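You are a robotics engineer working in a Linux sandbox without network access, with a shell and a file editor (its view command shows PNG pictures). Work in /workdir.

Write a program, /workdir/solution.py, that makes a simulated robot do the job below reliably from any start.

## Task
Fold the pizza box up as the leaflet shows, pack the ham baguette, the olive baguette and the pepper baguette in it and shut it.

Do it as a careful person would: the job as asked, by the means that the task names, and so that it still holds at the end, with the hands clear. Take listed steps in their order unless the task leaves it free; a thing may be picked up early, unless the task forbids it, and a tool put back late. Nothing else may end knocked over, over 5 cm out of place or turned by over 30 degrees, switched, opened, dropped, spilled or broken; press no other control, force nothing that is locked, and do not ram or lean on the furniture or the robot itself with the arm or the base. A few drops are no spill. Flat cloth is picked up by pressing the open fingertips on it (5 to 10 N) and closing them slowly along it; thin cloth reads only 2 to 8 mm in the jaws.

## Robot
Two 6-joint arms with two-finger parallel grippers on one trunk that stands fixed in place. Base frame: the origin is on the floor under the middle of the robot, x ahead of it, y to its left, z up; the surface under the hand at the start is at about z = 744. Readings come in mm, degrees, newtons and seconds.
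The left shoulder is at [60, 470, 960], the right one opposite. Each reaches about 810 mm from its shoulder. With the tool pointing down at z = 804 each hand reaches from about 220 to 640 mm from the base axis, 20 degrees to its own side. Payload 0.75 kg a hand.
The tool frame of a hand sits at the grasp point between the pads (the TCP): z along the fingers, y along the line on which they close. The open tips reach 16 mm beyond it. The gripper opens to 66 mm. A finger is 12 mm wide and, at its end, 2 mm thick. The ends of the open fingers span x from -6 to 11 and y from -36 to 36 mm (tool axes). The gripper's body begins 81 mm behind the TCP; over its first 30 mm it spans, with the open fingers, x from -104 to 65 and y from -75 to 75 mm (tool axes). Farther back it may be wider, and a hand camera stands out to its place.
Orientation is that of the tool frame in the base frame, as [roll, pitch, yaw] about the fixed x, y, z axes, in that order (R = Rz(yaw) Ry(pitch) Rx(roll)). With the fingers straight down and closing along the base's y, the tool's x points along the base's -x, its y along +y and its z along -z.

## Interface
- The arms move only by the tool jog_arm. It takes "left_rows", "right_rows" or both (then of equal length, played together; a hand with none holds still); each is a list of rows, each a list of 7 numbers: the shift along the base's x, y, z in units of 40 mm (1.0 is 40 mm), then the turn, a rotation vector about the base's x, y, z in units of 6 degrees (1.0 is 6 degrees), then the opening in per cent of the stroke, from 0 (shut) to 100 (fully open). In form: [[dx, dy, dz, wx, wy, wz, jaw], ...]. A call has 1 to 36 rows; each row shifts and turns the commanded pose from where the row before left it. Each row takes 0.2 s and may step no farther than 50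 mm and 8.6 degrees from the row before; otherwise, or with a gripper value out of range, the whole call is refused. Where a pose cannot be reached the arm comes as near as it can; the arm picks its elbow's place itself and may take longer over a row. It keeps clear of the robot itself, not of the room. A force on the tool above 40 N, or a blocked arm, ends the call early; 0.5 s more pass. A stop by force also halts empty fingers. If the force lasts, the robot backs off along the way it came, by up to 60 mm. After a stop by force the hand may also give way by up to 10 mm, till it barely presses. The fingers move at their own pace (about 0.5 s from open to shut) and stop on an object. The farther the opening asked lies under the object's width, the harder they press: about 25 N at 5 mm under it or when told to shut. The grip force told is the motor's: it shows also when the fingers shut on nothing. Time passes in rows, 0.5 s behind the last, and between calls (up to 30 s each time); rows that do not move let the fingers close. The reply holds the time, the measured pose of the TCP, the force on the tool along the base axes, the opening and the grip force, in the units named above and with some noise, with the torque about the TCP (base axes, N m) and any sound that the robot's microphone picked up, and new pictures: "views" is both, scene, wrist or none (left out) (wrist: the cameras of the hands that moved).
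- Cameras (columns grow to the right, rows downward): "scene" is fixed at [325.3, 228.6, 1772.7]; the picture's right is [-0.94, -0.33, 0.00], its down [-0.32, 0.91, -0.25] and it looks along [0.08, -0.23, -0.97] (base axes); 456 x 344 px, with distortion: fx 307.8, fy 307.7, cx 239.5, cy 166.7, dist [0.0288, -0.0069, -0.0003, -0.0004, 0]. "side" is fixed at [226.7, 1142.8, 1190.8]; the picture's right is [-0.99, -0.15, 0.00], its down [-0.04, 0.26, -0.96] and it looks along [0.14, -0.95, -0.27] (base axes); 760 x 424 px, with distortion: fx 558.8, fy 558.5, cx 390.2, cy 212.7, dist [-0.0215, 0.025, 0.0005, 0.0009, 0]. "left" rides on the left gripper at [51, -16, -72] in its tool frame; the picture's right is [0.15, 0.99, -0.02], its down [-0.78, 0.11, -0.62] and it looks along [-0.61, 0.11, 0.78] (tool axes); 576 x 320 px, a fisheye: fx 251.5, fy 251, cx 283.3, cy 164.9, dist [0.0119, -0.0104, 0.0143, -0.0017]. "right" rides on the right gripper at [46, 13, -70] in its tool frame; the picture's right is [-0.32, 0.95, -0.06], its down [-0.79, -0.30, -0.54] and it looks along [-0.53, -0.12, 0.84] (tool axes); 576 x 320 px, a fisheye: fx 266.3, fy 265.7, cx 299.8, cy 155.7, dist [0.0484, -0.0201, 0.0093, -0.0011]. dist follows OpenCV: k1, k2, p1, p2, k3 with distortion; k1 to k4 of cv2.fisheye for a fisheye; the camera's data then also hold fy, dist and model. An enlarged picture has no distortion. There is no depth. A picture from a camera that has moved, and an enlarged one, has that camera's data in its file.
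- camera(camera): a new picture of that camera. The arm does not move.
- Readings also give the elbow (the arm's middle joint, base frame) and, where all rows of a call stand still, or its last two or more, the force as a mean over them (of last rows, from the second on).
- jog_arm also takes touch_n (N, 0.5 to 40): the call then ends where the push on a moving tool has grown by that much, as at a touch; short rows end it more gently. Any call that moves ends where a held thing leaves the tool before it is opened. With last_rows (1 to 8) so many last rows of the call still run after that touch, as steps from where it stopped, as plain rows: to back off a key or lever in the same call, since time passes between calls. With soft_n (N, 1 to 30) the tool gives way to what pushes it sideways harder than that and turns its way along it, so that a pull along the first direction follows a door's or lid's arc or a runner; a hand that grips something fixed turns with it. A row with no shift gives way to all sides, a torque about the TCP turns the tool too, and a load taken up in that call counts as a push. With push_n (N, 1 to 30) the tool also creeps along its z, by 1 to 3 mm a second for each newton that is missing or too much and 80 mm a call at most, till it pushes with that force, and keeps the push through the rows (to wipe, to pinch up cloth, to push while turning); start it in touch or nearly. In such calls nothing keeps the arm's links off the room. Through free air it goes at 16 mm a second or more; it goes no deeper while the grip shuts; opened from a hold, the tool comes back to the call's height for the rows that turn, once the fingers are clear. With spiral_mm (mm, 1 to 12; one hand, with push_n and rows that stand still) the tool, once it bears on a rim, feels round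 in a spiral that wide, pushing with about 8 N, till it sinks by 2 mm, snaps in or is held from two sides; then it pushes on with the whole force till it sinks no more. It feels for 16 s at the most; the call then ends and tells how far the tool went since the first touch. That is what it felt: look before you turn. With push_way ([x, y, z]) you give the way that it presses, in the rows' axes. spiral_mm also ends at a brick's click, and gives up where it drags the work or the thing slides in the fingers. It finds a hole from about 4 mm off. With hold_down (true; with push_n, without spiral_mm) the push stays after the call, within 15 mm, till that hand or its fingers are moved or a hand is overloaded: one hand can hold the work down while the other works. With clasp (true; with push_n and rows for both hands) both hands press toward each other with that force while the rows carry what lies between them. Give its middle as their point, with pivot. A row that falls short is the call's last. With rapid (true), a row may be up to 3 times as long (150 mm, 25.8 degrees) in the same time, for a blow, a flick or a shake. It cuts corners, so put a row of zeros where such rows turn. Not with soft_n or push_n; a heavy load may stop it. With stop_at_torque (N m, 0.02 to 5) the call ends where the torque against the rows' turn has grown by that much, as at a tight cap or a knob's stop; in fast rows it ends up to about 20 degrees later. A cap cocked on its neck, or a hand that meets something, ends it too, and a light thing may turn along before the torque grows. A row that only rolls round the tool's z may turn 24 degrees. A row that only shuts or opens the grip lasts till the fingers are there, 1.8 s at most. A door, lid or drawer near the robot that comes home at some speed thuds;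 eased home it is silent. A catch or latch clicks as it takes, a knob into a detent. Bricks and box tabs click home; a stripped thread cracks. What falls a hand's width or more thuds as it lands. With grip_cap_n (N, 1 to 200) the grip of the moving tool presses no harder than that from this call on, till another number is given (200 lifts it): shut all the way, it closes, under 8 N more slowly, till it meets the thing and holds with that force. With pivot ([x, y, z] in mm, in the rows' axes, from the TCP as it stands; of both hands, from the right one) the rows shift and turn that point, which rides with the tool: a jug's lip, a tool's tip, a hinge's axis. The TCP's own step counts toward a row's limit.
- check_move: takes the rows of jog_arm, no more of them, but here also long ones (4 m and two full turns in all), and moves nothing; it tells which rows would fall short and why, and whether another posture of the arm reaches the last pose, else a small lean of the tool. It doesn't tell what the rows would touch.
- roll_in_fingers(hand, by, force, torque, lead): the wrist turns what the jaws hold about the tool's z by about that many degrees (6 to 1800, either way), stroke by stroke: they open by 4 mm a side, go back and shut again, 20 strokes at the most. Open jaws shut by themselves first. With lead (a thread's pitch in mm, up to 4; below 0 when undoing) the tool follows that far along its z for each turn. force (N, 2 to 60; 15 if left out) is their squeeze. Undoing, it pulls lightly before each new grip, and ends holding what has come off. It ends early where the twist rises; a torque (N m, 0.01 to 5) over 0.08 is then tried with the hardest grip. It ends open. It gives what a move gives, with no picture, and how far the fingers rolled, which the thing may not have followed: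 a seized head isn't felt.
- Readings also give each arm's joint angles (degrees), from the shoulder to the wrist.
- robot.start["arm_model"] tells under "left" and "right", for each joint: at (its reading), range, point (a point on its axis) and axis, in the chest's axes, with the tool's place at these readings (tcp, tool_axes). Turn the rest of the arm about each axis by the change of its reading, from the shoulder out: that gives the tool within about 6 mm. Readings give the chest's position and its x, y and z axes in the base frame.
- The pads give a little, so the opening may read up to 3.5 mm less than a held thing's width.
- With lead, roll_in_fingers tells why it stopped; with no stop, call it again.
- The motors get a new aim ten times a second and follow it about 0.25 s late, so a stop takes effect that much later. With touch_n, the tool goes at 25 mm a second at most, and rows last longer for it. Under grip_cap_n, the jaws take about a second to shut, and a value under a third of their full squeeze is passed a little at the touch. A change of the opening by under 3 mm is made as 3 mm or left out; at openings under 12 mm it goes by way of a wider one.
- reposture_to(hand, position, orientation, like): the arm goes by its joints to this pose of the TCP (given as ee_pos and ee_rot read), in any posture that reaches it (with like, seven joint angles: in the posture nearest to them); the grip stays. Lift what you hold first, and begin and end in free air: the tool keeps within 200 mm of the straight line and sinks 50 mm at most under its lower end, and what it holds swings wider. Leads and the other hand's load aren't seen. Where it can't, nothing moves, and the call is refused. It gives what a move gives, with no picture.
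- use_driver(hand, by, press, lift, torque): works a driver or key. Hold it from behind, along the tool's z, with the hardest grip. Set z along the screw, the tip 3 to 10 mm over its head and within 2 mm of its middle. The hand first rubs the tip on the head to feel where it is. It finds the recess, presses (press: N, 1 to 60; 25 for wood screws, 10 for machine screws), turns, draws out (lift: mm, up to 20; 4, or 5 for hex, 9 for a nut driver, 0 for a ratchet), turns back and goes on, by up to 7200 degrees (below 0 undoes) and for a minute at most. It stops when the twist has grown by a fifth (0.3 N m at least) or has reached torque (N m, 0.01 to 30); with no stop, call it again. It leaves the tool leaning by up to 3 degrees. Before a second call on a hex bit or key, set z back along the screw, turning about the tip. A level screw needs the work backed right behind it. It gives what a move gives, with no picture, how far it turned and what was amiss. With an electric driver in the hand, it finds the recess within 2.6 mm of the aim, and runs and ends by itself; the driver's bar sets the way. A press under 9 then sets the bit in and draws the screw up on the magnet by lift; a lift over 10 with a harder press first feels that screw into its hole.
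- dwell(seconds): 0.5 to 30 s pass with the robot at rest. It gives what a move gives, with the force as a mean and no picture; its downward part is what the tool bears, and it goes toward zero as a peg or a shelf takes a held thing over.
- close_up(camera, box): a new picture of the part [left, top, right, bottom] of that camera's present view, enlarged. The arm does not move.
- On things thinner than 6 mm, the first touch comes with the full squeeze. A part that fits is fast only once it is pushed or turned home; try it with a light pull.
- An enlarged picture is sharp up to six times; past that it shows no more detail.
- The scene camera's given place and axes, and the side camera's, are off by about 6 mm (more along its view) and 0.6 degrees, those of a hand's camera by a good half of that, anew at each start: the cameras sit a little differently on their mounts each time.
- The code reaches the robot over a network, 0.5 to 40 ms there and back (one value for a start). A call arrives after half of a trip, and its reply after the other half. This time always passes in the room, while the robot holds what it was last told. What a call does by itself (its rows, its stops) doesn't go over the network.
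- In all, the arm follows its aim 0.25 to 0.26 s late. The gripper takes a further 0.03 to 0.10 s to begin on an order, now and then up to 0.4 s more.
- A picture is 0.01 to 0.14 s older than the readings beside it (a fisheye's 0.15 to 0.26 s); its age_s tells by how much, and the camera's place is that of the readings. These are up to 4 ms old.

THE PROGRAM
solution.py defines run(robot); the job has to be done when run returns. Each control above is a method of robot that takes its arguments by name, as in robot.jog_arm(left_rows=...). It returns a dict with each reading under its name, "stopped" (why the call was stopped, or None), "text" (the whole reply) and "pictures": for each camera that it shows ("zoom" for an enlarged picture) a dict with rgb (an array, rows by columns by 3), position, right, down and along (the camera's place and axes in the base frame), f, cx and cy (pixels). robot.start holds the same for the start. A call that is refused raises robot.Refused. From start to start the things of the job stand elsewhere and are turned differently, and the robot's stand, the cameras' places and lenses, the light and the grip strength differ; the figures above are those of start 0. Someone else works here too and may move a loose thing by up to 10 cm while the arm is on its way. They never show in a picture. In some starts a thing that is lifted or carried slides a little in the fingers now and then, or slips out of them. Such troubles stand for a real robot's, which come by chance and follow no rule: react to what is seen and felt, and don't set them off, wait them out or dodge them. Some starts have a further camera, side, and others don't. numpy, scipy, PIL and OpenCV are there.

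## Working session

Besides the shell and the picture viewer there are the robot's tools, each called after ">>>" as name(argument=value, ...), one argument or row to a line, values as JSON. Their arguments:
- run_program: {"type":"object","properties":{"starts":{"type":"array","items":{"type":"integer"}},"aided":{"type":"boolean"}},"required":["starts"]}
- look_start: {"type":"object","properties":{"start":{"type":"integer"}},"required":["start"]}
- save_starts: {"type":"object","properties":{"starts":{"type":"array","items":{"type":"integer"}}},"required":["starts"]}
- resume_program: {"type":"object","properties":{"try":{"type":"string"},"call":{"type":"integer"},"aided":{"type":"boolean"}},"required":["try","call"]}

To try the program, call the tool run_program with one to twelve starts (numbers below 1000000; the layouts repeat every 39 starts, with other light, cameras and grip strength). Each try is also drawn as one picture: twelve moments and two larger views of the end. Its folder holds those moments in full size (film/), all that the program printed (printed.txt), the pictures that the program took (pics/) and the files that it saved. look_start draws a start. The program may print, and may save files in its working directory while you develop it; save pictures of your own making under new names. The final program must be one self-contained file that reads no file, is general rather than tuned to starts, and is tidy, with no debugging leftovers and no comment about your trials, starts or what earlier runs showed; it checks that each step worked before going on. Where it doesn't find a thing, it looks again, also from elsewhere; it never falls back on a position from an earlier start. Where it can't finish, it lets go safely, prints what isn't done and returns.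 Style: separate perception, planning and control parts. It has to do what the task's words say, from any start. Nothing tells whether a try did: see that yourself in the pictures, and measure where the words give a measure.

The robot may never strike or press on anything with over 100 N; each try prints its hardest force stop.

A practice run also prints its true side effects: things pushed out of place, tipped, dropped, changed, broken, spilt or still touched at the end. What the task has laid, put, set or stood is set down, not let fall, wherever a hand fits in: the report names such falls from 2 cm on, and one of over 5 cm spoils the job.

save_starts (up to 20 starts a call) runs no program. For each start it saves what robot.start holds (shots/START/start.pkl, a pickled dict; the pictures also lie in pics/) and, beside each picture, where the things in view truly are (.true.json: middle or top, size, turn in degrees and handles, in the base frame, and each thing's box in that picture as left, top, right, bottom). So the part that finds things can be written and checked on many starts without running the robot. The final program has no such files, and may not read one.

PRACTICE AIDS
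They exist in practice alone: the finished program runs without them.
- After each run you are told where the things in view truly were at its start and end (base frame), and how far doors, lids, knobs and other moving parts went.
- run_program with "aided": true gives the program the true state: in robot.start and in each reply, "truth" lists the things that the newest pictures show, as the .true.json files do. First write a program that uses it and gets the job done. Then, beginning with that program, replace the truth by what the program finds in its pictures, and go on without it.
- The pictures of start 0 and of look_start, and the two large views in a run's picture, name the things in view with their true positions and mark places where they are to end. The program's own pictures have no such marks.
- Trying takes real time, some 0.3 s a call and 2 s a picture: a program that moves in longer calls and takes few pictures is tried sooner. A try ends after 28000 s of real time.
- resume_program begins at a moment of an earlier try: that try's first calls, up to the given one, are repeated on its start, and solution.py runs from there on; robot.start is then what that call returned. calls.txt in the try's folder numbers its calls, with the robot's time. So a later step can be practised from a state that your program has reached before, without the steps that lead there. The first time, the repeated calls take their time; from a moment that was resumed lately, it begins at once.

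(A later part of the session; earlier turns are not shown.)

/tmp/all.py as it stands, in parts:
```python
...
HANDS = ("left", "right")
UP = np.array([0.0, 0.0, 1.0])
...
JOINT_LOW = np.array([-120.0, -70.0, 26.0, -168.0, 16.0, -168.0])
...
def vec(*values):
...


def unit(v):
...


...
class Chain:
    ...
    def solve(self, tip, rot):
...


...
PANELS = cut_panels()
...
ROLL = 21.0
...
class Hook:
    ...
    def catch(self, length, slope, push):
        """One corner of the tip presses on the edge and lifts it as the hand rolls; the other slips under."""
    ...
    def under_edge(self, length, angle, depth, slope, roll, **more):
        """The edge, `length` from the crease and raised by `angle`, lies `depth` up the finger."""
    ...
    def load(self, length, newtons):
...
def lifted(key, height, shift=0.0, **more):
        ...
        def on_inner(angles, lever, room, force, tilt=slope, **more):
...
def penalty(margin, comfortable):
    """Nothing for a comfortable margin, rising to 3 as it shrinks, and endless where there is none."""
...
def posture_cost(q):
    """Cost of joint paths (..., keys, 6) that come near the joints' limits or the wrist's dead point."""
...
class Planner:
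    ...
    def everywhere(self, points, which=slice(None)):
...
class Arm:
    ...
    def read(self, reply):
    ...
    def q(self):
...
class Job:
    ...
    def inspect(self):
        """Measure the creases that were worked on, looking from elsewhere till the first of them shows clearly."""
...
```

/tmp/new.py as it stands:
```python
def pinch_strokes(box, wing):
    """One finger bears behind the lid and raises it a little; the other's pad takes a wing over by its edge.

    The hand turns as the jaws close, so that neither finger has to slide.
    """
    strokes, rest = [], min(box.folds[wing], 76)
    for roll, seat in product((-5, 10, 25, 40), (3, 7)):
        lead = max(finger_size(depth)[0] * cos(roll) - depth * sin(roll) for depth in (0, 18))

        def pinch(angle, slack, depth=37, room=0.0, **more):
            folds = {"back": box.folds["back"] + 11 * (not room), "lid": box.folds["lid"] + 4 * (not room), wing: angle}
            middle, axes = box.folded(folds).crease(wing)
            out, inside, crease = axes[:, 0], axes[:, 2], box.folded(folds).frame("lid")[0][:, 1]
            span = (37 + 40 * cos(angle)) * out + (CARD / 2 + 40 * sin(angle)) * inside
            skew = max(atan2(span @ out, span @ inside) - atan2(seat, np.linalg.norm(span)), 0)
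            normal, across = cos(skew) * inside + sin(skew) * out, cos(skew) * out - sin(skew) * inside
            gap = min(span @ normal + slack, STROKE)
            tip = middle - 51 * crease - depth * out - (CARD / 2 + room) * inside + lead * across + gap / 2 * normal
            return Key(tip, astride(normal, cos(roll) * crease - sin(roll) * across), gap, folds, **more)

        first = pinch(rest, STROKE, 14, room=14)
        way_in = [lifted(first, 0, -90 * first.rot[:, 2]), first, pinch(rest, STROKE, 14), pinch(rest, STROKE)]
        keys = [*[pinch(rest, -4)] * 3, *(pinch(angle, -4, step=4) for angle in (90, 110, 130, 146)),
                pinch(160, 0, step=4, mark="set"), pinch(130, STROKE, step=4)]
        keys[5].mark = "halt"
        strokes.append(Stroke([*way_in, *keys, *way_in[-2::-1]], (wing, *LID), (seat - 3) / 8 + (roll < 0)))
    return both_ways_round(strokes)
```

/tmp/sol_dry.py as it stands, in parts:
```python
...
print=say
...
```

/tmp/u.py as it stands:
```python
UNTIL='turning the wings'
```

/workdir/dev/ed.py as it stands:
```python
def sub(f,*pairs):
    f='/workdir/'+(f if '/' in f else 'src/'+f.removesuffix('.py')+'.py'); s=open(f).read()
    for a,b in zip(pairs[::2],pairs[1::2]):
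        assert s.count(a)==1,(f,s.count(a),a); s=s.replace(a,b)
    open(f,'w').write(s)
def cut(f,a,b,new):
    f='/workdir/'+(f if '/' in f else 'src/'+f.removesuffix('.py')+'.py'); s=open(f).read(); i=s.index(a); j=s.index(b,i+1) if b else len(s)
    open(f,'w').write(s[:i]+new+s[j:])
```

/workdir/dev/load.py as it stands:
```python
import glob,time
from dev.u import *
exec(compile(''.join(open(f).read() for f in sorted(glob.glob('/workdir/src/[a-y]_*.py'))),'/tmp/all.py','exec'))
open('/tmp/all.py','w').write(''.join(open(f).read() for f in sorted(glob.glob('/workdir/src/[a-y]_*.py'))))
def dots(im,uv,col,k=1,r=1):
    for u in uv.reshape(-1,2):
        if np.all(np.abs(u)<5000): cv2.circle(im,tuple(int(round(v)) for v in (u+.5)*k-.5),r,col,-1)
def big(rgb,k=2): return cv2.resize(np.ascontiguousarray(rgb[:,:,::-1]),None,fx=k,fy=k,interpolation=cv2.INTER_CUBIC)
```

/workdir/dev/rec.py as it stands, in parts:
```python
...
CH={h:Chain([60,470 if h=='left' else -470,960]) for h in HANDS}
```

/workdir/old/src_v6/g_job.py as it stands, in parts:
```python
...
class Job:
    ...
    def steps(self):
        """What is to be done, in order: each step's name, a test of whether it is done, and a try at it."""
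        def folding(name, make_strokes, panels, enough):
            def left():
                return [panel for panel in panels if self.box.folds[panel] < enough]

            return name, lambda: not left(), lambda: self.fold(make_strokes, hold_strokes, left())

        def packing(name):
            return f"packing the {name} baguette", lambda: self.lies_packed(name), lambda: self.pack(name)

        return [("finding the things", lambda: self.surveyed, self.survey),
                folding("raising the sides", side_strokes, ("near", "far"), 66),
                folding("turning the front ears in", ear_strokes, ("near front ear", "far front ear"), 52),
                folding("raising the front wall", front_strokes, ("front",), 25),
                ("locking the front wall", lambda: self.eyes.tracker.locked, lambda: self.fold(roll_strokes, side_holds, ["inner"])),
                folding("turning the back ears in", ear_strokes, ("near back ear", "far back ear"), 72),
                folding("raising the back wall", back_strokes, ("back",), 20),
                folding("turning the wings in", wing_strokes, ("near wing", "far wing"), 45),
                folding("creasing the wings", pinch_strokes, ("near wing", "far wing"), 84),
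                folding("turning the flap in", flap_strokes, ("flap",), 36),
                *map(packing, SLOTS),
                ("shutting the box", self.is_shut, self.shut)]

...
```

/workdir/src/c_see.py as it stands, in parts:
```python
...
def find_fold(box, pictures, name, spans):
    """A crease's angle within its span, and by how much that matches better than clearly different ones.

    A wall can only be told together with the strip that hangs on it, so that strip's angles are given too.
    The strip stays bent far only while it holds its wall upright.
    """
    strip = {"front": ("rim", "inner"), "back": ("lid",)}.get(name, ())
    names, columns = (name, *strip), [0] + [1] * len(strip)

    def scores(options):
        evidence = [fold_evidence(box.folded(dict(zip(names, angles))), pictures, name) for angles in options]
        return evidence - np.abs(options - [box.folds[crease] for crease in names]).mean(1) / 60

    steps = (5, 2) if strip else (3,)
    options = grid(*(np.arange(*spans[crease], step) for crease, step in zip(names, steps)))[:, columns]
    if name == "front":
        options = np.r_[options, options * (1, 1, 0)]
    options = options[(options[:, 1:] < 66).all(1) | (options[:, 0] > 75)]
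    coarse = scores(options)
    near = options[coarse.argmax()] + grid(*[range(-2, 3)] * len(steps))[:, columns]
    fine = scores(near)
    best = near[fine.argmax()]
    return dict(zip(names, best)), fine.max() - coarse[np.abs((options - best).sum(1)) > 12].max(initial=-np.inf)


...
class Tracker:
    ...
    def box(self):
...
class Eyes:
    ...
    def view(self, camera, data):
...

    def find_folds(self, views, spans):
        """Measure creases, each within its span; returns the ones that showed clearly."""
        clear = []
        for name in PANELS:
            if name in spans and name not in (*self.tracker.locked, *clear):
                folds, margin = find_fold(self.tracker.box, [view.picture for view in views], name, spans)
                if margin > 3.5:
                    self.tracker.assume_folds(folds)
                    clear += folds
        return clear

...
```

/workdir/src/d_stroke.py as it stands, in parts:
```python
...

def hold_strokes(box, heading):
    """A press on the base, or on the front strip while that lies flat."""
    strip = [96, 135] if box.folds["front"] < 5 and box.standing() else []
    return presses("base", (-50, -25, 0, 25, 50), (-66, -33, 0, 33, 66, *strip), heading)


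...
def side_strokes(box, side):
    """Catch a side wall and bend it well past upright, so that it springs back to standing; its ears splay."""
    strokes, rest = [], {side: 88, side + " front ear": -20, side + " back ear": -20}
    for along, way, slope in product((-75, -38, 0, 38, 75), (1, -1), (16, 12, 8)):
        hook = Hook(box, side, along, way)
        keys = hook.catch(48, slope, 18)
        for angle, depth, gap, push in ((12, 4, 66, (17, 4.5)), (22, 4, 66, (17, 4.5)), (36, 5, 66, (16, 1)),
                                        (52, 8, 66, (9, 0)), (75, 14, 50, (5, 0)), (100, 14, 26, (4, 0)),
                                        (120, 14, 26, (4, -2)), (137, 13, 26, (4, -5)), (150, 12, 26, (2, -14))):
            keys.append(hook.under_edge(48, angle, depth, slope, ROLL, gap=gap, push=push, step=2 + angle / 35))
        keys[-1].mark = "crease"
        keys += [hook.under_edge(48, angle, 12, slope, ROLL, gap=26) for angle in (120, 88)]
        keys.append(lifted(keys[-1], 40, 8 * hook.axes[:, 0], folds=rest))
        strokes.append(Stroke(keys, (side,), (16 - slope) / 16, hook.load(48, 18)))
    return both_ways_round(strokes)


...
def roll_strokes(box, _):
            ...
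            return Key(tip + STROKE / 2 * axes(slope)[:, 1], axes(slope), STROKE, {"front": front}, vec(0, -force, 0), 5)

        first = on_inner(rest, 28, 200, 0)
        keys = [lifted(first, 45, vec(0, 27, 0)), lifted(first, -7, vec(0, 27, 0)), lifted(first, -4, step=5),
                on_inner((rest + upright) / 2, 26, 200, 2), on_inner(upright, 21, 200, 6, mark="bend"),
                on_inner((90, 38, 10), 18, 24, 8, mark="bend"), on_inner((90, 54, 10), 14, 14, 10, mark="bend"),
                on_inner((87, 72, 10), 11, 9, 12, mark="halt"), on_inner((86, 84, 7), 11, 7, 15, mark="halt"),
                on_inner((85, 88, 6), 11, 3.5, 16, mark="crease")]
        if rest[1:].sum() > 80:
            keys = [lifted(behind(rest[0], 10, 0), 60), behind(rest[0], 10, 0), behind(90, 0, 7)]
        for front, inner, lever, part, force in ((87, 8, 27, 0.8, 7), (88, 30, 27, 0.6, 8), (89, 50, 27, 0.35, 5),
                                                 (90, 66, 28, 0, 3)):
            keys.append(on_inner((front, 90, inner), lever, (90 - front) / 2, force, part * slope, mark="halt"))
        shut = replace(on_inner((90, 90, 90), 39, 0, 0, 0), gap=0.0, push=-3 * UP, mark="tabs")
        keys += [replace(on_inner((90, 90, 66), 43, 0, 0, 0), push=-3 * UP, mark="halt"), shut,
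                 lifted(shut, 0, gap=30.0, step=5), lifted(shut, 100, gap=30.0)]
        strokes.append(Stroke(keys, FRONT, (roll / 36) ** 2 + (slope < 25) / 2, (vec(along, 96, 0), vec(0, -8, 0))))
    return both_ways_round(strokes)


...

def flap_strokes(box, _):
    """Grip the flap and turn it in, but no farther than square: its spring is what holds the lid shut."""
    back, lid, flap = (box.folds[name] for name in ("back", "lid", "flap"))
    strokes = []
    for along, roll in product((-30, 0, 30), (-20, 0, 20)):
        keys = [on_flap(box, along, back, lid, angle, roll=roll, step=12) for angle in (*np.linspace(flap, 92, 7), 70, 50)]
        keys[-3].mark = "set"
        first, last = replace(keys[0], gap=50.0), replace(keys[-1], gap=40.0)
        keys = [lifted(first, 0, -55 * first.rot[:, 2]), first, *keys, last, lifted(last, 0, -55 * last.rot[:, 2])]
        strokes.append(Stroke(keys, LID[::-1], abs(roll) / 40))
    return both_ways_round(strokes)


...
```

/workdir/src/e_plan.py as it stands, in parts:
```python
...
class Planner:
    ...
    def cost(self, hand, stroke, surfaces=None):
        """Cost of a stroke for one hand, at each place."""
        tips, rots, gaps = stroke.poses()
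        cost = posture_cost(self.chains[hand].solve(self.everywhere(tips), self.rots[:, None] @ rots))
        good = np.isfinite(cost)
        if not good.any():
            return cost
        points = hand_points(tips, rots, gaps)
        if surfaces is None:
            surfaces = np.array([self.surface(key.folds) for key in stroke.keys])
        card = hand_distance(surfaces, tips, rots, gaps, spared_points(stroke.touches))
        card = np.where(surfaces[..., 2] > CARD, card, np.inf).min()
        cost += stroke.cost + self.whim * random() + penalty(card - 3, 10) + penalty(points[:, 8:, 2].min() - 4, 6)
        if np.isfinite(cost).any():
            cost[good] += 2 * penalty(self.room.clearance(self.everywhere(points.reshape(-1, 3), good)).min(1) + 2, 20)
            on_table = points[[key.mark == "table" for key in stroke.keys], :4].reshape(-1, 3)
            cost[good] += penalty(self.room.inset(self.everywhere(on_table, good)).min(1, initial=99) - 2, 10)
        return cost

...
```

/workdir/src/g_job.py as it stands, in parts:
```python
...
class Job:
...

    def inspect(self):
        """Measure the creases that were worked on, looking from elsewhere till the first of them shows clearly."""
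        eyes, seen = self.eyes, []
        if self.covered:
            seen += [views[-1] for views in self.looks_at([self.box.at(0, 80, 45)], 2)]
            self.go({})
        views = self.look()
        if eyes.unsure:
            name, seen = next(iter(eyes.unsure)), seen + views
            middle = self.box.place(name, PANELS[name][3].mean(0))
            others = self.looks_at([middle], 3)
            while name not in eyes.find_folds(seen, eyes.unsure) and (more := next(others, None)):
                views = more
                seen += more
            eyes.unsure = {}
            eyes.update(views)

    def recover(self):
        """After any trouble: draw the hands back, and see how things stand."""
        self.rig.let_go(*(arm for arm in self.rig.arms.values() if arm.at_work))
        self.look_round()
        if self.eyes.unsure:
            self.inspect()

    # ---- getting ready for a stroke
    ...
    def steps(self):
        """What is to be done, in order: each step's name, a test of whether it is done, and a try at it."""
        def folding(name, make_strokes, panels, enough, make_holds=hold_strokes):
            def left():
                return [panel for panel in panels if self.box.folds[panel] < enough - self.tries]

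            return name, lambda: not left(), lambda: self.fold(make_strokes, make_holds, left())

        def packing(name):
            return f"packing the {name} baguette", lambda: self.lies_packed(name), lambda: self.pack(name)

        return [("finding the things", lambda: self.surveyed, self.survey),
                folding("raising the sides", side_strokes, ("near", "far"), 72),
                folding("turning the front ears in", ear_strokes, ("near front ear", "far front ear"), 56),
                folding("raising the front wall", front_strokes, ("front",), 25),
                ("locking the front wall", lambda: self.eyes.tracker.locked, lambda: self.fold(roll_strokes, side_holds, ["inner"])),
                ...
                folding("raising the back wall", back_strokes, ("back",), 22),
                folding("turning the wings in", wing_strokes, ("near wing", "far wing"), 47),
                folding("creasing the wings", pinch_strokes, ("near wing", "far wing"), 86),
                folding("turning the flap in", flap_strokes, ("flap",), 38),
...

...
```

```bash
cd /workdir && cat > /tmp/f.py <<'E'
exec(open('/workdir/dev/rec.py').read())
import pickle
R=[]
for d in sorted(glob.glob('/workdir/runs/06[12]*')+glob.glob('/workdir/runs/058*')):
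    L=pickle.load(open(d+'/log.pkl','rb'))
    for n,e in enumerate(L):
        if e and e['name']=='jog_arm':
            for h in HANDS:
                if h+'_rows' not in e['kw']: continue
                s=e['st'][h]; p=s['push']
                if abs(np.hypot(*p[:2])-11)<.01 and abs(p[2]+3)<.01 and not e['stopped'] and L[n+1]['name']=='jog_arm':
                    nx=L[n+1]; R.append((e[h+'_joint angles'][5],d[-11:],n+1,np.round(e[h+'_joint angles']).astype(int)[[0,1,3,4,5]],np.round(nx[h+'_joint angles']).astype(int)[[4,5]],len(nx['kw'].get(h+'_rows',[])),np.round(nx[h+'_contact_force']),'STOP' if nx['stopped'] else ''))
for r in sorted(R,key=lambda r:r[0])[:24]: print(*r[1:])
print(len(R))
E
./py /tmp/f.py
```

```text
062_start17 322 [  8  14 143  58  16] [60 16] 6 [-2. -4. 11.] STOP
062_start17 294 [  9  14 143  57  16] [58 16] 6 [0. 0. 2.] STOP
062_start17 350 [  8  14 142  57  16] [58 17] 6 [-0. -4. 10.] STOP
062_start17 389 [  6  16 137  27  21] [24 48] 12 [-12.  -5.   3.] 
062_start36 306 [ -2  15 142  53  21] [36 47] 12 [-8. -3.  3.] 
061_start23 311 [ -2  13 142  54  21] [38 48] 12 [-10.  -3.   5.] 
058_start73 294 [  9  16 138  45  22] [32 49] 12 [-10.  -4.   5.] 
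062_start60 325 [  5  16 137  48  22] [50 22] 6 [-2. -2. 11.] STOP
058_start73 293 [ 10  16 138  44  22] [45 22] 6 [-16. -12.  17.] 
062_start60 301 [  6  17 137  48  22] [49 22] 6 [-4. -3. 11.] STOP
062_start60 349 [  5  17 137  48  23] [34 50] 12 [-9. -5.  6.] 
061_start21 378 [ 12  20 129  41  28] [42 28] 6 [-13. -22.  28.] 
061_start21 408 [ 12  20 129  41  28] [30 55] 12 [-7. -8.  4.] 
061_start21 379 [ 11  20 130  42  28] [30 55] 12 [-10.  -8.  10.] 
061_start26 446 [ -8  18 134  47  30] [31 57] 12 [-9. -2. 11.] 
061_start26 475 [ -9  18 134  46  31] [31 57] 12 [-11.  -4.   9.] 
062_start65 334 [-13  18 135  44  32] [28 58] 12 [-11.  -5.   3.] 
061_start19 325 [ 17  24 122  34  33] [24 61] 12 [-8. -8.  3.] 
062_start10 309 [ -6  21 128  38  35] [25 62] 12 [-10.  -7.   3.] 
062_start10 338 [ -6  22 127  38  35] [25 62] 12 [-11.  -7.   8.] 
061_start24 329 [ 10  26 120  35  35] [24 64] 12 [-11.  -7.   2.] 
061_start22 362 [  9  28 115  32  37] [23 65] 12 [-12.  -8.   5.] 
058_start15 304 [ 11  28 116  31  37] [21 66] 12 [-12.  -9.   4.] 
061_start15 319 [ 10  28 115  30  37] [21 66] 12 [-13.  -7.   7.] 
41
```

```bash
cd /workdir && cat > /tmp/f.py <<'E'
exec(open('/workdir/dev/rec.py').read())
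import pickle
R=[]
for d in sorted(glob.glob('/workdir/runs/06[12]*')+glob.glob('/workdir/runs/058*')):
    L=pickle.load(open(d+'/log.pkl','rb'))
    for n,e in enumerate(L):
        if e and e['name']=='jog_arm':
            for h in HANDS:
                if h+'_rows' not in e['kw']: continue
                s=e['st'][h]; p=s['push']
                if abs(np.hypot(*p[:2])-18)<.01 and len(e['kw'][h+'_rows'])==6 and abs(p[2]+2)<.01:
                    nx=L[n+1]; r=unit((s['pose'][0]-CH[h].shoulder)*(1,1,0)); R.append((np.linalg.norm(e[h+'_contact_force']).round(),d[-11:],n+1,h[0],np.round(e[h+'_joint angles']).astype(int)[[1,3,4,5]],np.round(nx[h+'_joint angles']).astype(int)[[3,5]],'rad %.2f'%(r@unit(p)),np.linalg.norm(nx[h+'_contact_force']).round(),'STOP' if nx['stopped'] else ''))
for r in sorted(R,key=lambda r:-r[0])[:22]: print(*r)
print(len(R))
E
./py /tmp/f.py
```

```text
38.0 062_start29 105 l [48 74 10 32] [58 42] rad 0.69 27.0 
37.0 058_start44 114 l [50 71 15 37] [47 50] rad 0.85 32.0 
37.0 062_start30 106 l [50 71 12 36] [47 51] rad 0.82 7.0 STOP
37.0 062_start31 109 l [52 66 11 36] [62 42] rad 0.77 1.0 STOP
36.0 062_start17 105 l [46 80 21 36] [63 47] rad 0.70 24.0 
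35.0 /058_start9 76 r [42 90 22 33] [75 43] rad 0.76 31.0 
34.0 061_start22 106 l [46 79 12 29] [63 40] rad 0.67 27.0 
34.0 062_start33 63 l [47 80  5 28] [66 36] rad 0.61 27.0 
34.0 062_start36 105 l [44 85 13 28] [70 38] rad 0.65 28.0 
33.0 062_start60 109 l [46 78  6 27] [63 37] rad 0.68 26.0 
32.0 058_start16 63 r [54 62 25 69] [82 61] rad -0.90 19.0 
32.0 061_start15 64 r [50 73 28 62] [89 55] rad -0.74 15.0 
32.0 061_start17 106 l [45 80 21 36] [64 47] rad 0.70 25.0 
32.0 061_start18 120 l [48 76  3 26] [61 36] rad 0.65 29.0 
32.0 061_start26 109 l [50 69 15 44] [49 56] rad 0.67 31.0 
32.0 062_start35 64 l [44 82 -2 30] [71 37] rad 0.51 22.0 
31.0 058_start15 63 r [50 73 28 62] [89 55] rad -0.74 16.0 
31.0 058_start82 107 l [53 66 18 41] [38 57] rad 0.83 38.0 
30.0 058_start44 78 r [54 64 23 74] [84 66] rad -0.90 18.0 
30.0 058_start73 107 l [ 33 105  21  24] [94 32] rad 0.59 30.0 
30.0 061_start15 109 l [48 77  1 27] [63 36] rad 0.61 27.0 
30.0 061_start18 79 r [58 57 23 70] [80 61] rad -0.95 17.0 
74
```

```bash
cd /workdir && cat > /tmp/f.py <<'E'
exec(open('/workdir/dev/rec.py').read())
import pickle
from scipy.optimize import nnls
R=[];X=[];Y=[]
for d in sorted(glob.glob('/workdir/runs/06[12]*')+glob.glob('/workdir/runs/058*')):
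    L=pickle.load(open(d+'/log.pkl','rb'))
    for n,e in enumerate(L):
        if e and e['name']=='jog_arm':
            for h in HANDS:
                if h+'_rows' not in e['kw']: continue
                s=e['st'][h]; p=s['push']
                if abs(np.hypot(*p[:2])-18)<.01 and len(e['kw'][h+'_rows'])==6 and abs(p[2]+2)<.01:
                    t,r=s['aim'][:2]; dq=np.abs(CH[h].solve(t+unit(p*(1,1,0)),r)-CH[h].solve(t,r))
                    X.append(dq); Y.append(np.linalg.norm(e[h+'_contact_force'])-18); R.append((d[-11:],n+1,h[0],'STOP' if L[n+1]['stopped'] else ''))
X=np.array(X);Y=np.array(Y)
for cols in ([0,1,2,3,4,5],[0,1,2],[1,2],[2]):
    w,res=nnls(X[:,cols],Y); print(cols,w.round(1),res/np.sqrt(len(Y)),Y.std())
w,_=nnls(X[:,:3],Y); P=X[:,:3]@w
for i in np.argsort(-P)[:16]: print(R[i],P[i].round(1),Y[i].round(1))
print(np.percentile(P,[10,50,90]))
E
./py /tmp/f.py
```

```text
[0, 1, 2, 3, 4, 5] [33.2 56.   0.   0.   0.   2.1] 4.419296990938181 4.919480461826897
[0, 1, 2] [35.3 56.   0. ] 4.420884127548728 4.919480461826897
[1, 2] [74.2  0. ] 4.726134578251319 4.919480461826897
[2] [36.] 4.731947435253043 4.919480461826897
('061_start18', 79, 'r', '') 13.7 12.4
('058_start16', 63, 'r', '') 12.5 13.8
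('058_start44', 78, 'r', '') 12.1 12.3
('058_start82', 107, 'l', '') 11.6 12.6
('062_start31', 109, 'l', 'STOP') 11.1 18.8
('062_start31', 139, 'l', '') 11.1 5.2
('062_start30', 106, 'l', 'STOP') 11.0 18.7
('058_start44', 114, 'l', '') 10.9 18.6
('061_start24', 122, 'r', '') 10.9 8.7
('/061_start7', 123, 'r', '') 10.9 8.8
('061_start23', 64, 'r', '') 10.8 6.2
('061_start15', 64, 'r', '') 10.6 13.7
('058_start15', 63, 'r', '') 10.5 12.6
('061_start27', 101, 'r', '') 10.5 5.9
('/058_start7', 114, 'r', '') 10.5 7.2
('058_start45', 126, 'l', '') 10.4 5.7
[ 7.56  9.28 10.9 ]
```

```bash
cd /workdir && cat > /tmp/e.py <<'E'
import sys; sys.path.insert(0,'/workdir/dev')
from ed import *
cut('d_stroke','def pinch_strokes','def flap_strokes',open('/tmp/new.py').read())
sub('d_stroke','''        keys = hook.catch(48, slope, 18)
''','''        keys = hook.catch(48, slope, 18) if box.folds[side] < 18 else [hook.key(58, up, slope, ROLL) for up in (60, 2)]
''','''            keys.append(hook.under_edge(48, angle, depth, slope, ROLL, gap=gap, push=push, step=2 + angle / 35))
''','''            keys.append(hook.under_edge(48, angle, depth, slope, ROLL, gap=gap, step=2 + angle / 35,
                                        push=vec(*push) * (angle > box.folds[side] - 15)))
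''','''        if rest[1:].sum() > 80:''','''        if rest[2] > 40:''',
'''        for front, inner, lever, part, force in ((87, 8, 27, 0.8, 7), (88, 30, 27, 0.6, 8), (89, 50, 27, 0.35, 5),
                                                 (90, 66, 28, 0, 3)):
            keys.append(on_inner((front, 90, inner), lever, (90 - front) / 2, force, part * slope, mark="halt"))
        shut = replace(on_inner((90, 90, 90), 39, 0, 0, 0), gap=0.0, push=-3 * UP, mark="tabs")
        keys += [replace(on_inner((90, 90, 66), 43, 0, 0, 0), push=-3 * UP, mark="halt"), shut,
                 lifted(shut, 0, gap=30.0, step=5), lifted(shut, 100, gap=30.0)]
''','''        for front, inner, lever, part, push in ((87, 8, 27, 0.8, (1, -7)), (88, 30, 27, 0.6, (4, -8)),
                                                (89, 50, 27, 0.35, (4, -7)), (90, 66, 28, 0, (3, -5)),
                                                (90, 66, 43, 0, (0, -5))):
            key = on_inner((front, 90, inner), lever, (90 - front) / 2, 0, part * slope, mark="halt")
            keys.append(replace(key, push=vec(0, *push)))
        shut = replace(on_inner((90, 90, 90), 39, 0, 0, 0), gap=0.0, push=-3 * UP, mark="tabs")
        keys += [shut, lifted(shut, 0, gap=30.0, step=5), lifted(shut, 100, gap=30.0)]
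''')
sub('c_see','''        options = np.r_[options, options * (1, 1, 0)]
''','''        options = np.r_[options * (1, 1, 0), options * (1, 1, 1 if box.folds["inner"] > 75 else 1 / 3)]
''','''    strip = {"front": ("rim", "inner"), "back": ("lid",)}.get(name, ())
''','''    strip = STRIPS.get(name, ())
''','''    def find_folds(self, views, spans):
        """Measure creases, each within its span; returns the ones that showed clearly."""
        clear = []
        for name in PANELS:
            if name in spans and name not in (*self.tracker.locked, *clear):
                folds, margin = find_fold(self.tracker.box, [view.picture for view in views], name, spans)
                if margin > 3.5:
''','''    def find_folds(self, views, spans, least=3.5):
        """Measure creases, each within its span; returns the ones that showed clearly."""
        clear = []
        for name in PANELS:
            if name in spans and name not in (*self.tracker.locked, *STRIPS["front"], *clear):
                folds, margin = find_fold(self.tracker.box, [view.picture for view in views], name, spans)
                if margin > least:
''')
sub('e_plan','''        cost = posture_cost(self.chains[hand].solve(self.everywhere(tips), self.rots[:, None] @ rots))
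''','''        q = self.chains[hand].solve(self.everywhere(tips), self.rots[:, None] @ rots)
        at_edge = q[:, [key.mark == "edge" for key in stroke.keys], 4]
        cost = posture_cost(q) + 2 * penalty(at_edge - JOINT_LOW[4], 18).sum(1)
''')
sub('g_job','''("near", "far"), 72)''','''("near", "far"), 80)''','''    def inspect(self):
        """Measure the creases that were worked on, looking from elsewhere till the first of them shows clearly."""
''','''    def inspect(self, broken_off=False):
        """Measure the creases that were worked on, looking from elsewhere till the first of them shows clearly.

        If a stroke was broken off, even a faint sight tells more than what the stroke should have done.
        """
''','''                seen += more
            eyes.unsure = {}
''','''                seen += more
            if broken_off:
                chief = {crease: eyes.unsure[crease] for crease in (name, *STRIPS.get(name, ()))}
                eyes.find_folds(seen, chief, least=-np.inf)
            eyes.unsure = {}
''','''        if self.eyes.unsure:
            self.inspect()
''','''        if self.eyes.unsure:
            self.inspect(broken_off=True)
''')
E
python3 /tmp/e.py; sed -n 1,12p src/c_see.py; grep -n "PANEL_NAMES =" -B1 -A2 src/*.py
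```

```text
# ======================================================================================
# Perception: pictures, and the things on the table
# ======================================================================================

TABLE_HEIGHT = 742.0
LEAFLET = vec(420, 193, 265)
TRAY = vec(161, 261, 28)
LOAF = vec(125, 44, 16)


src/c_see.py-237-
src/c_see.py:238:PANEL_NAMES = list(PANELS)
src/c_see.py-239-SLABS = np.array([slab_planes(panel[3]) for panel in PANELS.values()])
src/c_see.py-240-MOVED_BY = np.array([[other in lineage(name) for other in PANELS] for name in PANELS])
```

```bash
cd /workdir && python3 - <<'E'
import sys; sys.path.insert(0,'/workdir/dev')
from ed import *
sub('c_see','PANEL_NAMES = list(PANELS)\n','PANEL_NAMES = list(PANELS)\nSTRIPS = {"front": ("rim", "inner"), "back": ("lid",)}\n')
E
cat dry; (S=17 ./dry 2>&1 | tail -3); echo "UNTIL='turning the flap'" > /tmp/u.py; RES=062_start17:459 ./mk dev/e20.py /tmp/u.py; grep -n "RESUME" dev/dbg.py | head
```

```text
./py dev/dry.py ${S:-12} 2>&1 | tail -${T:-8} | grep -v "^ *[~^]*$"
 plan in_turn P=1 0.1s 2.4 [312. -27.] -7 left sc0.0 sc0.5 sc0.0
The box is folded, packed and shut.
dry end 17 493 calls 722 s; cpu 35
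63:RESUME=None
67:    if RESUME is None: return _init(self,robot)
68:    robot.start.setdefault('arm_model',RESUME['arm_model']); _init(self,robot); LOG.extend([None]*RESUME['n']); TF.update(RESUME['TF']); EXTRA.update(RESUME['extra']); self._c=RESUME['cams']
70:        s=RESUME['st'][h]; a.q_aim,a.sense,a.sent,a.gap,a.servo.mean,a.servo.cov,a.zero_error=[s[k] for k in('q_aim','sense','sent','gap','mean','cov','zero')]; a.push=s.get('push',np.zeros(3))
94:    if RESUME: robot.start['pictures']=RESUME['cams']
96:    if RESUME:
97:        s=pickle.loads(RESUME['job']); e=self.eyes; e.colours,e.mounts=s['colours'],s['mounts']; e.tracker=Tracker(self.rig.chains,np.zeros(4)); e.tracker.mean,e.tracker.cov,e.tracker.locked=(*s['tr'],LOCKED)[:3]; e.tray=s.get('tray'); e.unsure=s.get('unsure',())
```

>>> resume_program(
  try="062_start17",
  call=459,
  aided=true,
)

```text
start 17: the program ran to its end; ended at 899 s after 62 calls; force stops 3, the hardest at 49 N; side effects: none; picture: runs/063_start17/film.png
truly, at the start (base frame, mm): pizza box middle [300.0, -99.0, 747.0], turned 173.0 degrees; ham baguette middle [395.0, 303.0, 760.0], turned 19.0 degrees; pizza box inside top [299.0, -101.0, 749.0], turned 173.0 degrees; olive baguette middle [455.0, 191.0, 760.0], turned 31.0 degrees; pepper baguette middle [427.0, 250.0, 760.0], turned 8.0 degrees; baking tray middle [427.0, 250.0, 751.0], turned 30.0 degrees; pizza box inner wall middle [321.0, 74.0, 747.0], turned to 0.0 degrees (shut 90.0, open 0.0); pizza box front wall middle [314.0, 20.0, 747.0], turned to -0.0 degrees (shut 90.0, open 0.0); pizza box wall top middle [318.0, 48.0, 747.0], turned to -0.0 degrees (shut 90.0, open 0.0); pizza box right side middle [185.0, -85.0, 747.0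], turned to 0.0 degrees (shut 90.0, open 0.0); pizza box right front ear middle [200.0, 36.0, 747.0], turned to -0.0 degrees (shut 90.0, open 0.0); pizza box left side middle [414.0, -114.0, 747.0], turned to 0.0 degrees (shut 90.0, open 0.0); pizza box left front ear middle [429.0, 8.0, 747.0], turned to -0.0 degrees (shut 90.0, open 0.0); pizza box back wall middle [285.0, -219.0, 747.0], turned to -0.0 degrees (shut 90.0, open 0.0); pizza box right back ear middle [170.0, -205.0, 747.0], turned to 0.0 degrees (shut 90.0, open 0.0); pizza box left back ear middle [399.0, -233.0, 747.0], turned to 0.0 degrees (shut 90.0, open 0.0)
truly, at the end (base frame, mm): pizza box middle [354.0, -64.0, 747.0], turned 166.0 degrees; ham baguette middle [395.0, 303.0, 760.0], turned 19.0 degrees; pizza box inside top [353.0, -66.0, 749.0], turned 166.0 degrees; olive baguette middle [455.0, 191.0, 760.0], turned 31.0 degrees; pepper baguette middle [427.0, 250.0, 760.0], turned 8.0 degrees; pizza box lid flap middle [279.0, -352.0, 898.0], turned to 0.4 degrees (shut 90.0, open 0.0); pizza box left lid wing middle [386.0, -279.0, 848.0], turned to 94.8 degrees (shut 90.0, open 0.0); pizza box lid middle [302.0, -266.0, 831.0], turned to 0.2 degrees (shut 90.0, open 0.0); pizza box right lid wing middle [218.0, -236.0, 848.0], turned to 85.9 degrees (shut 90.0, open 0.0); baking tray middle [427.0, 250.0, 751.0], turned 30.0 degrees; pizza box left back ear middle [393.0, -172.0, 772.0], turned to 86.0 degrees (shut 90.0, open 0.0); leaflet middle [622.0, -175.0, 879.0], turned -107.0 degrees; pizza box back wall middle [325.0, -177.0, 762.0], turned to 36.6 degrees (shut 90.0, open 0.0); pizza box right back ear middle [267.0, -141.0, 772.0], turned to 84.9 degrees (shut 90.0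, open 0.0); pizza box left side middle [442.0, -87.0, 772.0], turned to 89.3 degrees (shut 90.0, open 0.0); pizza box wall top middle [377.0, 26.0, 796.0], turned to 80.6 degrees (shut 90.0, open 0.0)
truly, parts that move: pizza box inner wall turns from 90 (shut) to 0 (open) degrees: 0 at the start, 0 to 109.1 on the way, 98.4 at the end; pizza box front wall turns from 90 (shut) to 0 (open) degrees: -0 at the start, -0 to 90.5 on the way, 89.5 at the end; pizza box wall top turns from 90 (shut) to 0 (open) degrees: -0 at the start, -0 to 97.7 on the way, 80.6 at the end; pizza box right side turns from 90 (shut) to 0 (open) degrees: 0 at the start, 0 to 149.7 on the way, 89.1 at the end; pizza box right front ear turns from 90 (shut) to 0 (open) degrees: -0 at the start, -40.5 to 134.9 on the way, 89.6 at the end; pizza box left side turns from 90 (shut) to 0 (open) degrees: 0 at the start, 0 to 159.1 on the way, 89.3 at the end; pizza box left front ear turns from 90 (shut) to 0 (open) degrees: -0 at the start, -73 to 138.8 on the way, 89.6 at the end; pizza box back wall turns from 90 (shut) to 0 (open) degrees: -0 at the start, -0.7 to 89.1 on the way, 36.6 at the end
```

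```bash
cd /workdir && ./show 063_start17 | grep "set t\|fold .* wing\|plan.*right\|Trouble" | cut -c1-130; ./py dev/tr.py 063_start17 460 520 back lid near_wing far_wing | cut -c1-90 | grep -v "w66/66 g0 p 0 0 0 |" | head -40
```

```text
 plan near wing P=1 0.3s 1 [348. -64.] 12 right sc0 [-104. -259.] hold [-25. -33.] [-0.2 -0.4]
471 set t810 box=357,-63,14 Rs=89 Ls=89 Rbe=86 Lbe=86 fw=90 wt=81 iw=98 bw=45 Rw=154 | -1 0 -3 w16 g2 p0
 fold far wing: 74 (20) true 71
 fold near wing: 87 (25) true 154
 plan far wing P=371 0.7s 2.3 [349. -67.] -14 right sc0 [ 101. -249.] hold [ 0. 33.] [ 0. -0.3]
 plan far wing P=1 0.3s 0.8 [347. -67.] -14 right sc0 [ 101. -251.] hold [-25. 0.] [ 0.3 -0. ]
506 set t874 box=354,-65,-15 Rfe=90 bw=48 lid=2 Lw=162 | 3 0 0 w14 g3 p0
 fold far wing: 98 (17) true 95
 fold near wing: 66 (3) true 86
n call back lid near_wing far_wing
460 j21 34 2 69 71 | l at -35 -35 45 e -1 1 -1 w65/66 g0 p 0 0 0 | r at -126 -343 136 e 0 
461 d0 34 2 69 71 
466 j5 34 2 69 71 | l at -35 -34 5 e -1 -2 5 w65/66 g0 p 0 0 -6 
467 j1 34 2 69 71 
468 j33 46 1 108 71 | r at -80 -216 144 e -2 1 -1 w42/42 g1 p 0 0 0 
469 j3 45 1 127 71 | r at -80 -217 143 e -3 1 -1 w29/30 g4 p 0 0 0 
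470 j4 45 1 151 71 | r at -77 -221 138 e -3 0 -2 w17/15 g2 p 0 0 0 STOP
471 j2 45 1 154 71 | r at -75 -222 138 e -1 0 -3 w16/15 g2 p 0 0 0 
472 d0 45 1 154 71 
473 j28 37 1 154 71 | r at -133 -335 134 e 0 0 -1 w66/66 g0 p 0 0 0 
474 j4 37 1 154 71 | l at -35 -33 5 e 0 -1 0 w65/66 g0 p 0 0 0 
476 j3 36 1 154 71 | l at -29 -23 47 e -1 0 -4 w65/66 g0 p 0 0 0 
477 d0 36 1 154 71 
481 j25 36 0 86 71 | l at 206 597 265 e 1 1 -7 w65/66 g0 p 0 0 0 | r at -68 -500 270 e 0 -
485 j21 36 0 86 71 | l at 166 432 263 e -2 2 -8 w65/66 g0 p 0 0 0 | r at 83 -1 73 e 0 1 -1
486 d0 36 0 86 71 
489 j14 36 0 86 71 | r at 85 -5 28 e -1 2 0 w2/0 g34 p 0 0 0 
490 j4 36 0 86 71 | r at 85 -5 29 e -1 0 0 w36/36 g0 p 0 0 0 
492 j3 36 0 86 71 | r at 85 -5 78 e 0 0 1 w36/36 g0 p 0 0 0 
493 d0 36 0 86 71 
496 j32 36 0 86 71 | l at -33 -9 46 e 0 -3 0 w65/66 g0 p 0 0 0 | r at 126 -340 117 e -1 -1
497 d0 36 0 86 71 
502 j5 36 0 86 71 | l at -36 -3 3 e -4 1 3 w65/66 g0 p 0 0 -6 
503 j1 36 0 86 71 
504 j33 51 1 86 94 | r at 67 -214 153 e 9 0 1 w52/42 g1 p 0 0 0 STOP
505 j7 48 2 86 136 | r at 59 -215 150 e 2 0 0 w30/30 g1 p 0 0 0 
506 j4 48 2 86 162 | r at 56 -219 146 e 3 0 0 w14/15 g3 p 0 0 0 
507 d0 48 2 86 162 
508 j27 37 2 86 95 | r at 134 -335 112 e 0 0 -2 w66/66 g0 p 0 0 0 
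509 j4 37 2 86 95 | l at -36 -3 4 e 0 0 0 w65/66 g0 p 0 0 0 
511 j3 37 2 86 95 | l at -44 -3 48 e -2 1 -3 w65/66 g0 p 0 0 0 
512 d0 37 2 86 95 
516 j4 37 2 86 95 | l at -48 1 45 e -3 4 -2 w65/66 g0 p 0 0 0 | r at 134 -337 111 e 0 -1 -
518 j3 37 2 86 95 | l at -52 -2 91 e -1 1 -4 w65/66 g0 p 0 0 0 
520 j4 37 2 86 95 | r at 147 -367 146 e -1 -1 -1 w66/66 g0 p 0 0 0 
```

```bash
cd /workdir && python3 - <<'E'
import sys; sys.path.insert(0,'/workdir/dev')
from ed import *
sub('d_stroke','pinch(160, 0, step=4, mark="set")','pinch(163, 0, step=4, mark="set")')
sub('g_job','("near wing", "far wing"), 86)','("near wing", "far wing"), 84)')
E
time ./dryall 2>&1 | tail -3; grep -L "folded, packed" /tmp/dry/*.txt; grep -c Trouble /tmp/dry/*.txt | grep -v ":0"
```

```text
36: wing:2.4 | Not done: turning the flap in, packing the ham baguette, packing the olive baguette, packing the pepper baguette, shutting the box (halt). 89 s; cpu 3
37: wing:3.0 | Not done: turning the flap in, packing the ham baguette, packing the olive baguette, packing the pepper baguette, shutting the box (halt). 90 s; cpu 3
38: wing:2.4 | Not done: turning the flap in, packing the ham baguette, packing the olive baguette, packing the pepper baguette, shutting the box (halt). 89 s; cpu 5
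/tmp/dry/0.txt
/tmp/dry/1.txt
/tmp/dry/10.txt
/tmp/dry/11.txt
/tmp/dry/12.txt
/tmp/dry/13.txt
/tmp/dry/14.txt
/tmp/dry/15.txt
/tmp/dry/16.txt
/tmp/dry/17.txt
/tmp/dry/18.txt
/tmp/dry/19.txt
/tmp/dry/2.txt
/tmp/dry/20.txt
/tmp/dry/21.txt
/tmp/dry/22.txt
/tmp/dry/23.txt
/tmp/dry/24.txt
/tmp/dry/25.txt
/tmp/dry/26.txt
/tmp/dry/27.txt
/tmp/dry/28.txt
/tmp/dry/29.txt
/tmp/dry/3.txt
/tmp/dry/30.txt
/tmp/dry/31.txt
/tmp/dry/32.txt
/tmp/dry/33.txt
/tmp/dry/34.txt
/tmp/dry/35.txt
/tmp/dry/36.txt
/tmp/dry/37.txt
/tmp/dry/38.txt
/tmp/dry/4.txt
/tmp/dry/5.txt
/tmp/dry/6.txt
/tmp/dry/7.txt
/tmp/dry/8.txt
/tmp/dry/9.txt
/tmp/dry/out.txt
real	1m20.469s
user	2m22.404s
sys	0m13.265s
```

```bash
cd /workdir && ./mk dev/e20.py && (timeout 570 ./dryall > /tmp/dryall.txt 2>&1; grep -L "folded, packed" /tmp/dry/[0-9]*.txt | tr '\n' ' '; grep -c Trouble /tmp/dry/[0-9]*.txt | grep -v ":0")
```

```text
/tmp/dry/26.txt /tmp/dry/27.txt /tmp/dry/28.txt /tmp/dry/29.txt /tmp/dry/30.txt /tmp/dry/31.txt /tmp/dry/32.txt /tmp/dry/33.txt /tmp/dry/34.txt /tmp/dry/35.txt /tmp/dry/36.txt /tmp/dry/37.txt /tmp/dry/38.txt 
```

```bash
cd /workdir && pkill -f dry.py; (./dryall $(seq 26 38) > /tmp/dryall.txt 2>&1; grep -L "folded, packed" /tmp/dry/[0-9]*.txt | tr '\n' ' '; grep -c Trouble /tmp/dry/[0-9]*.txt | grep -v ":0")
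```

```text
(no output)
```

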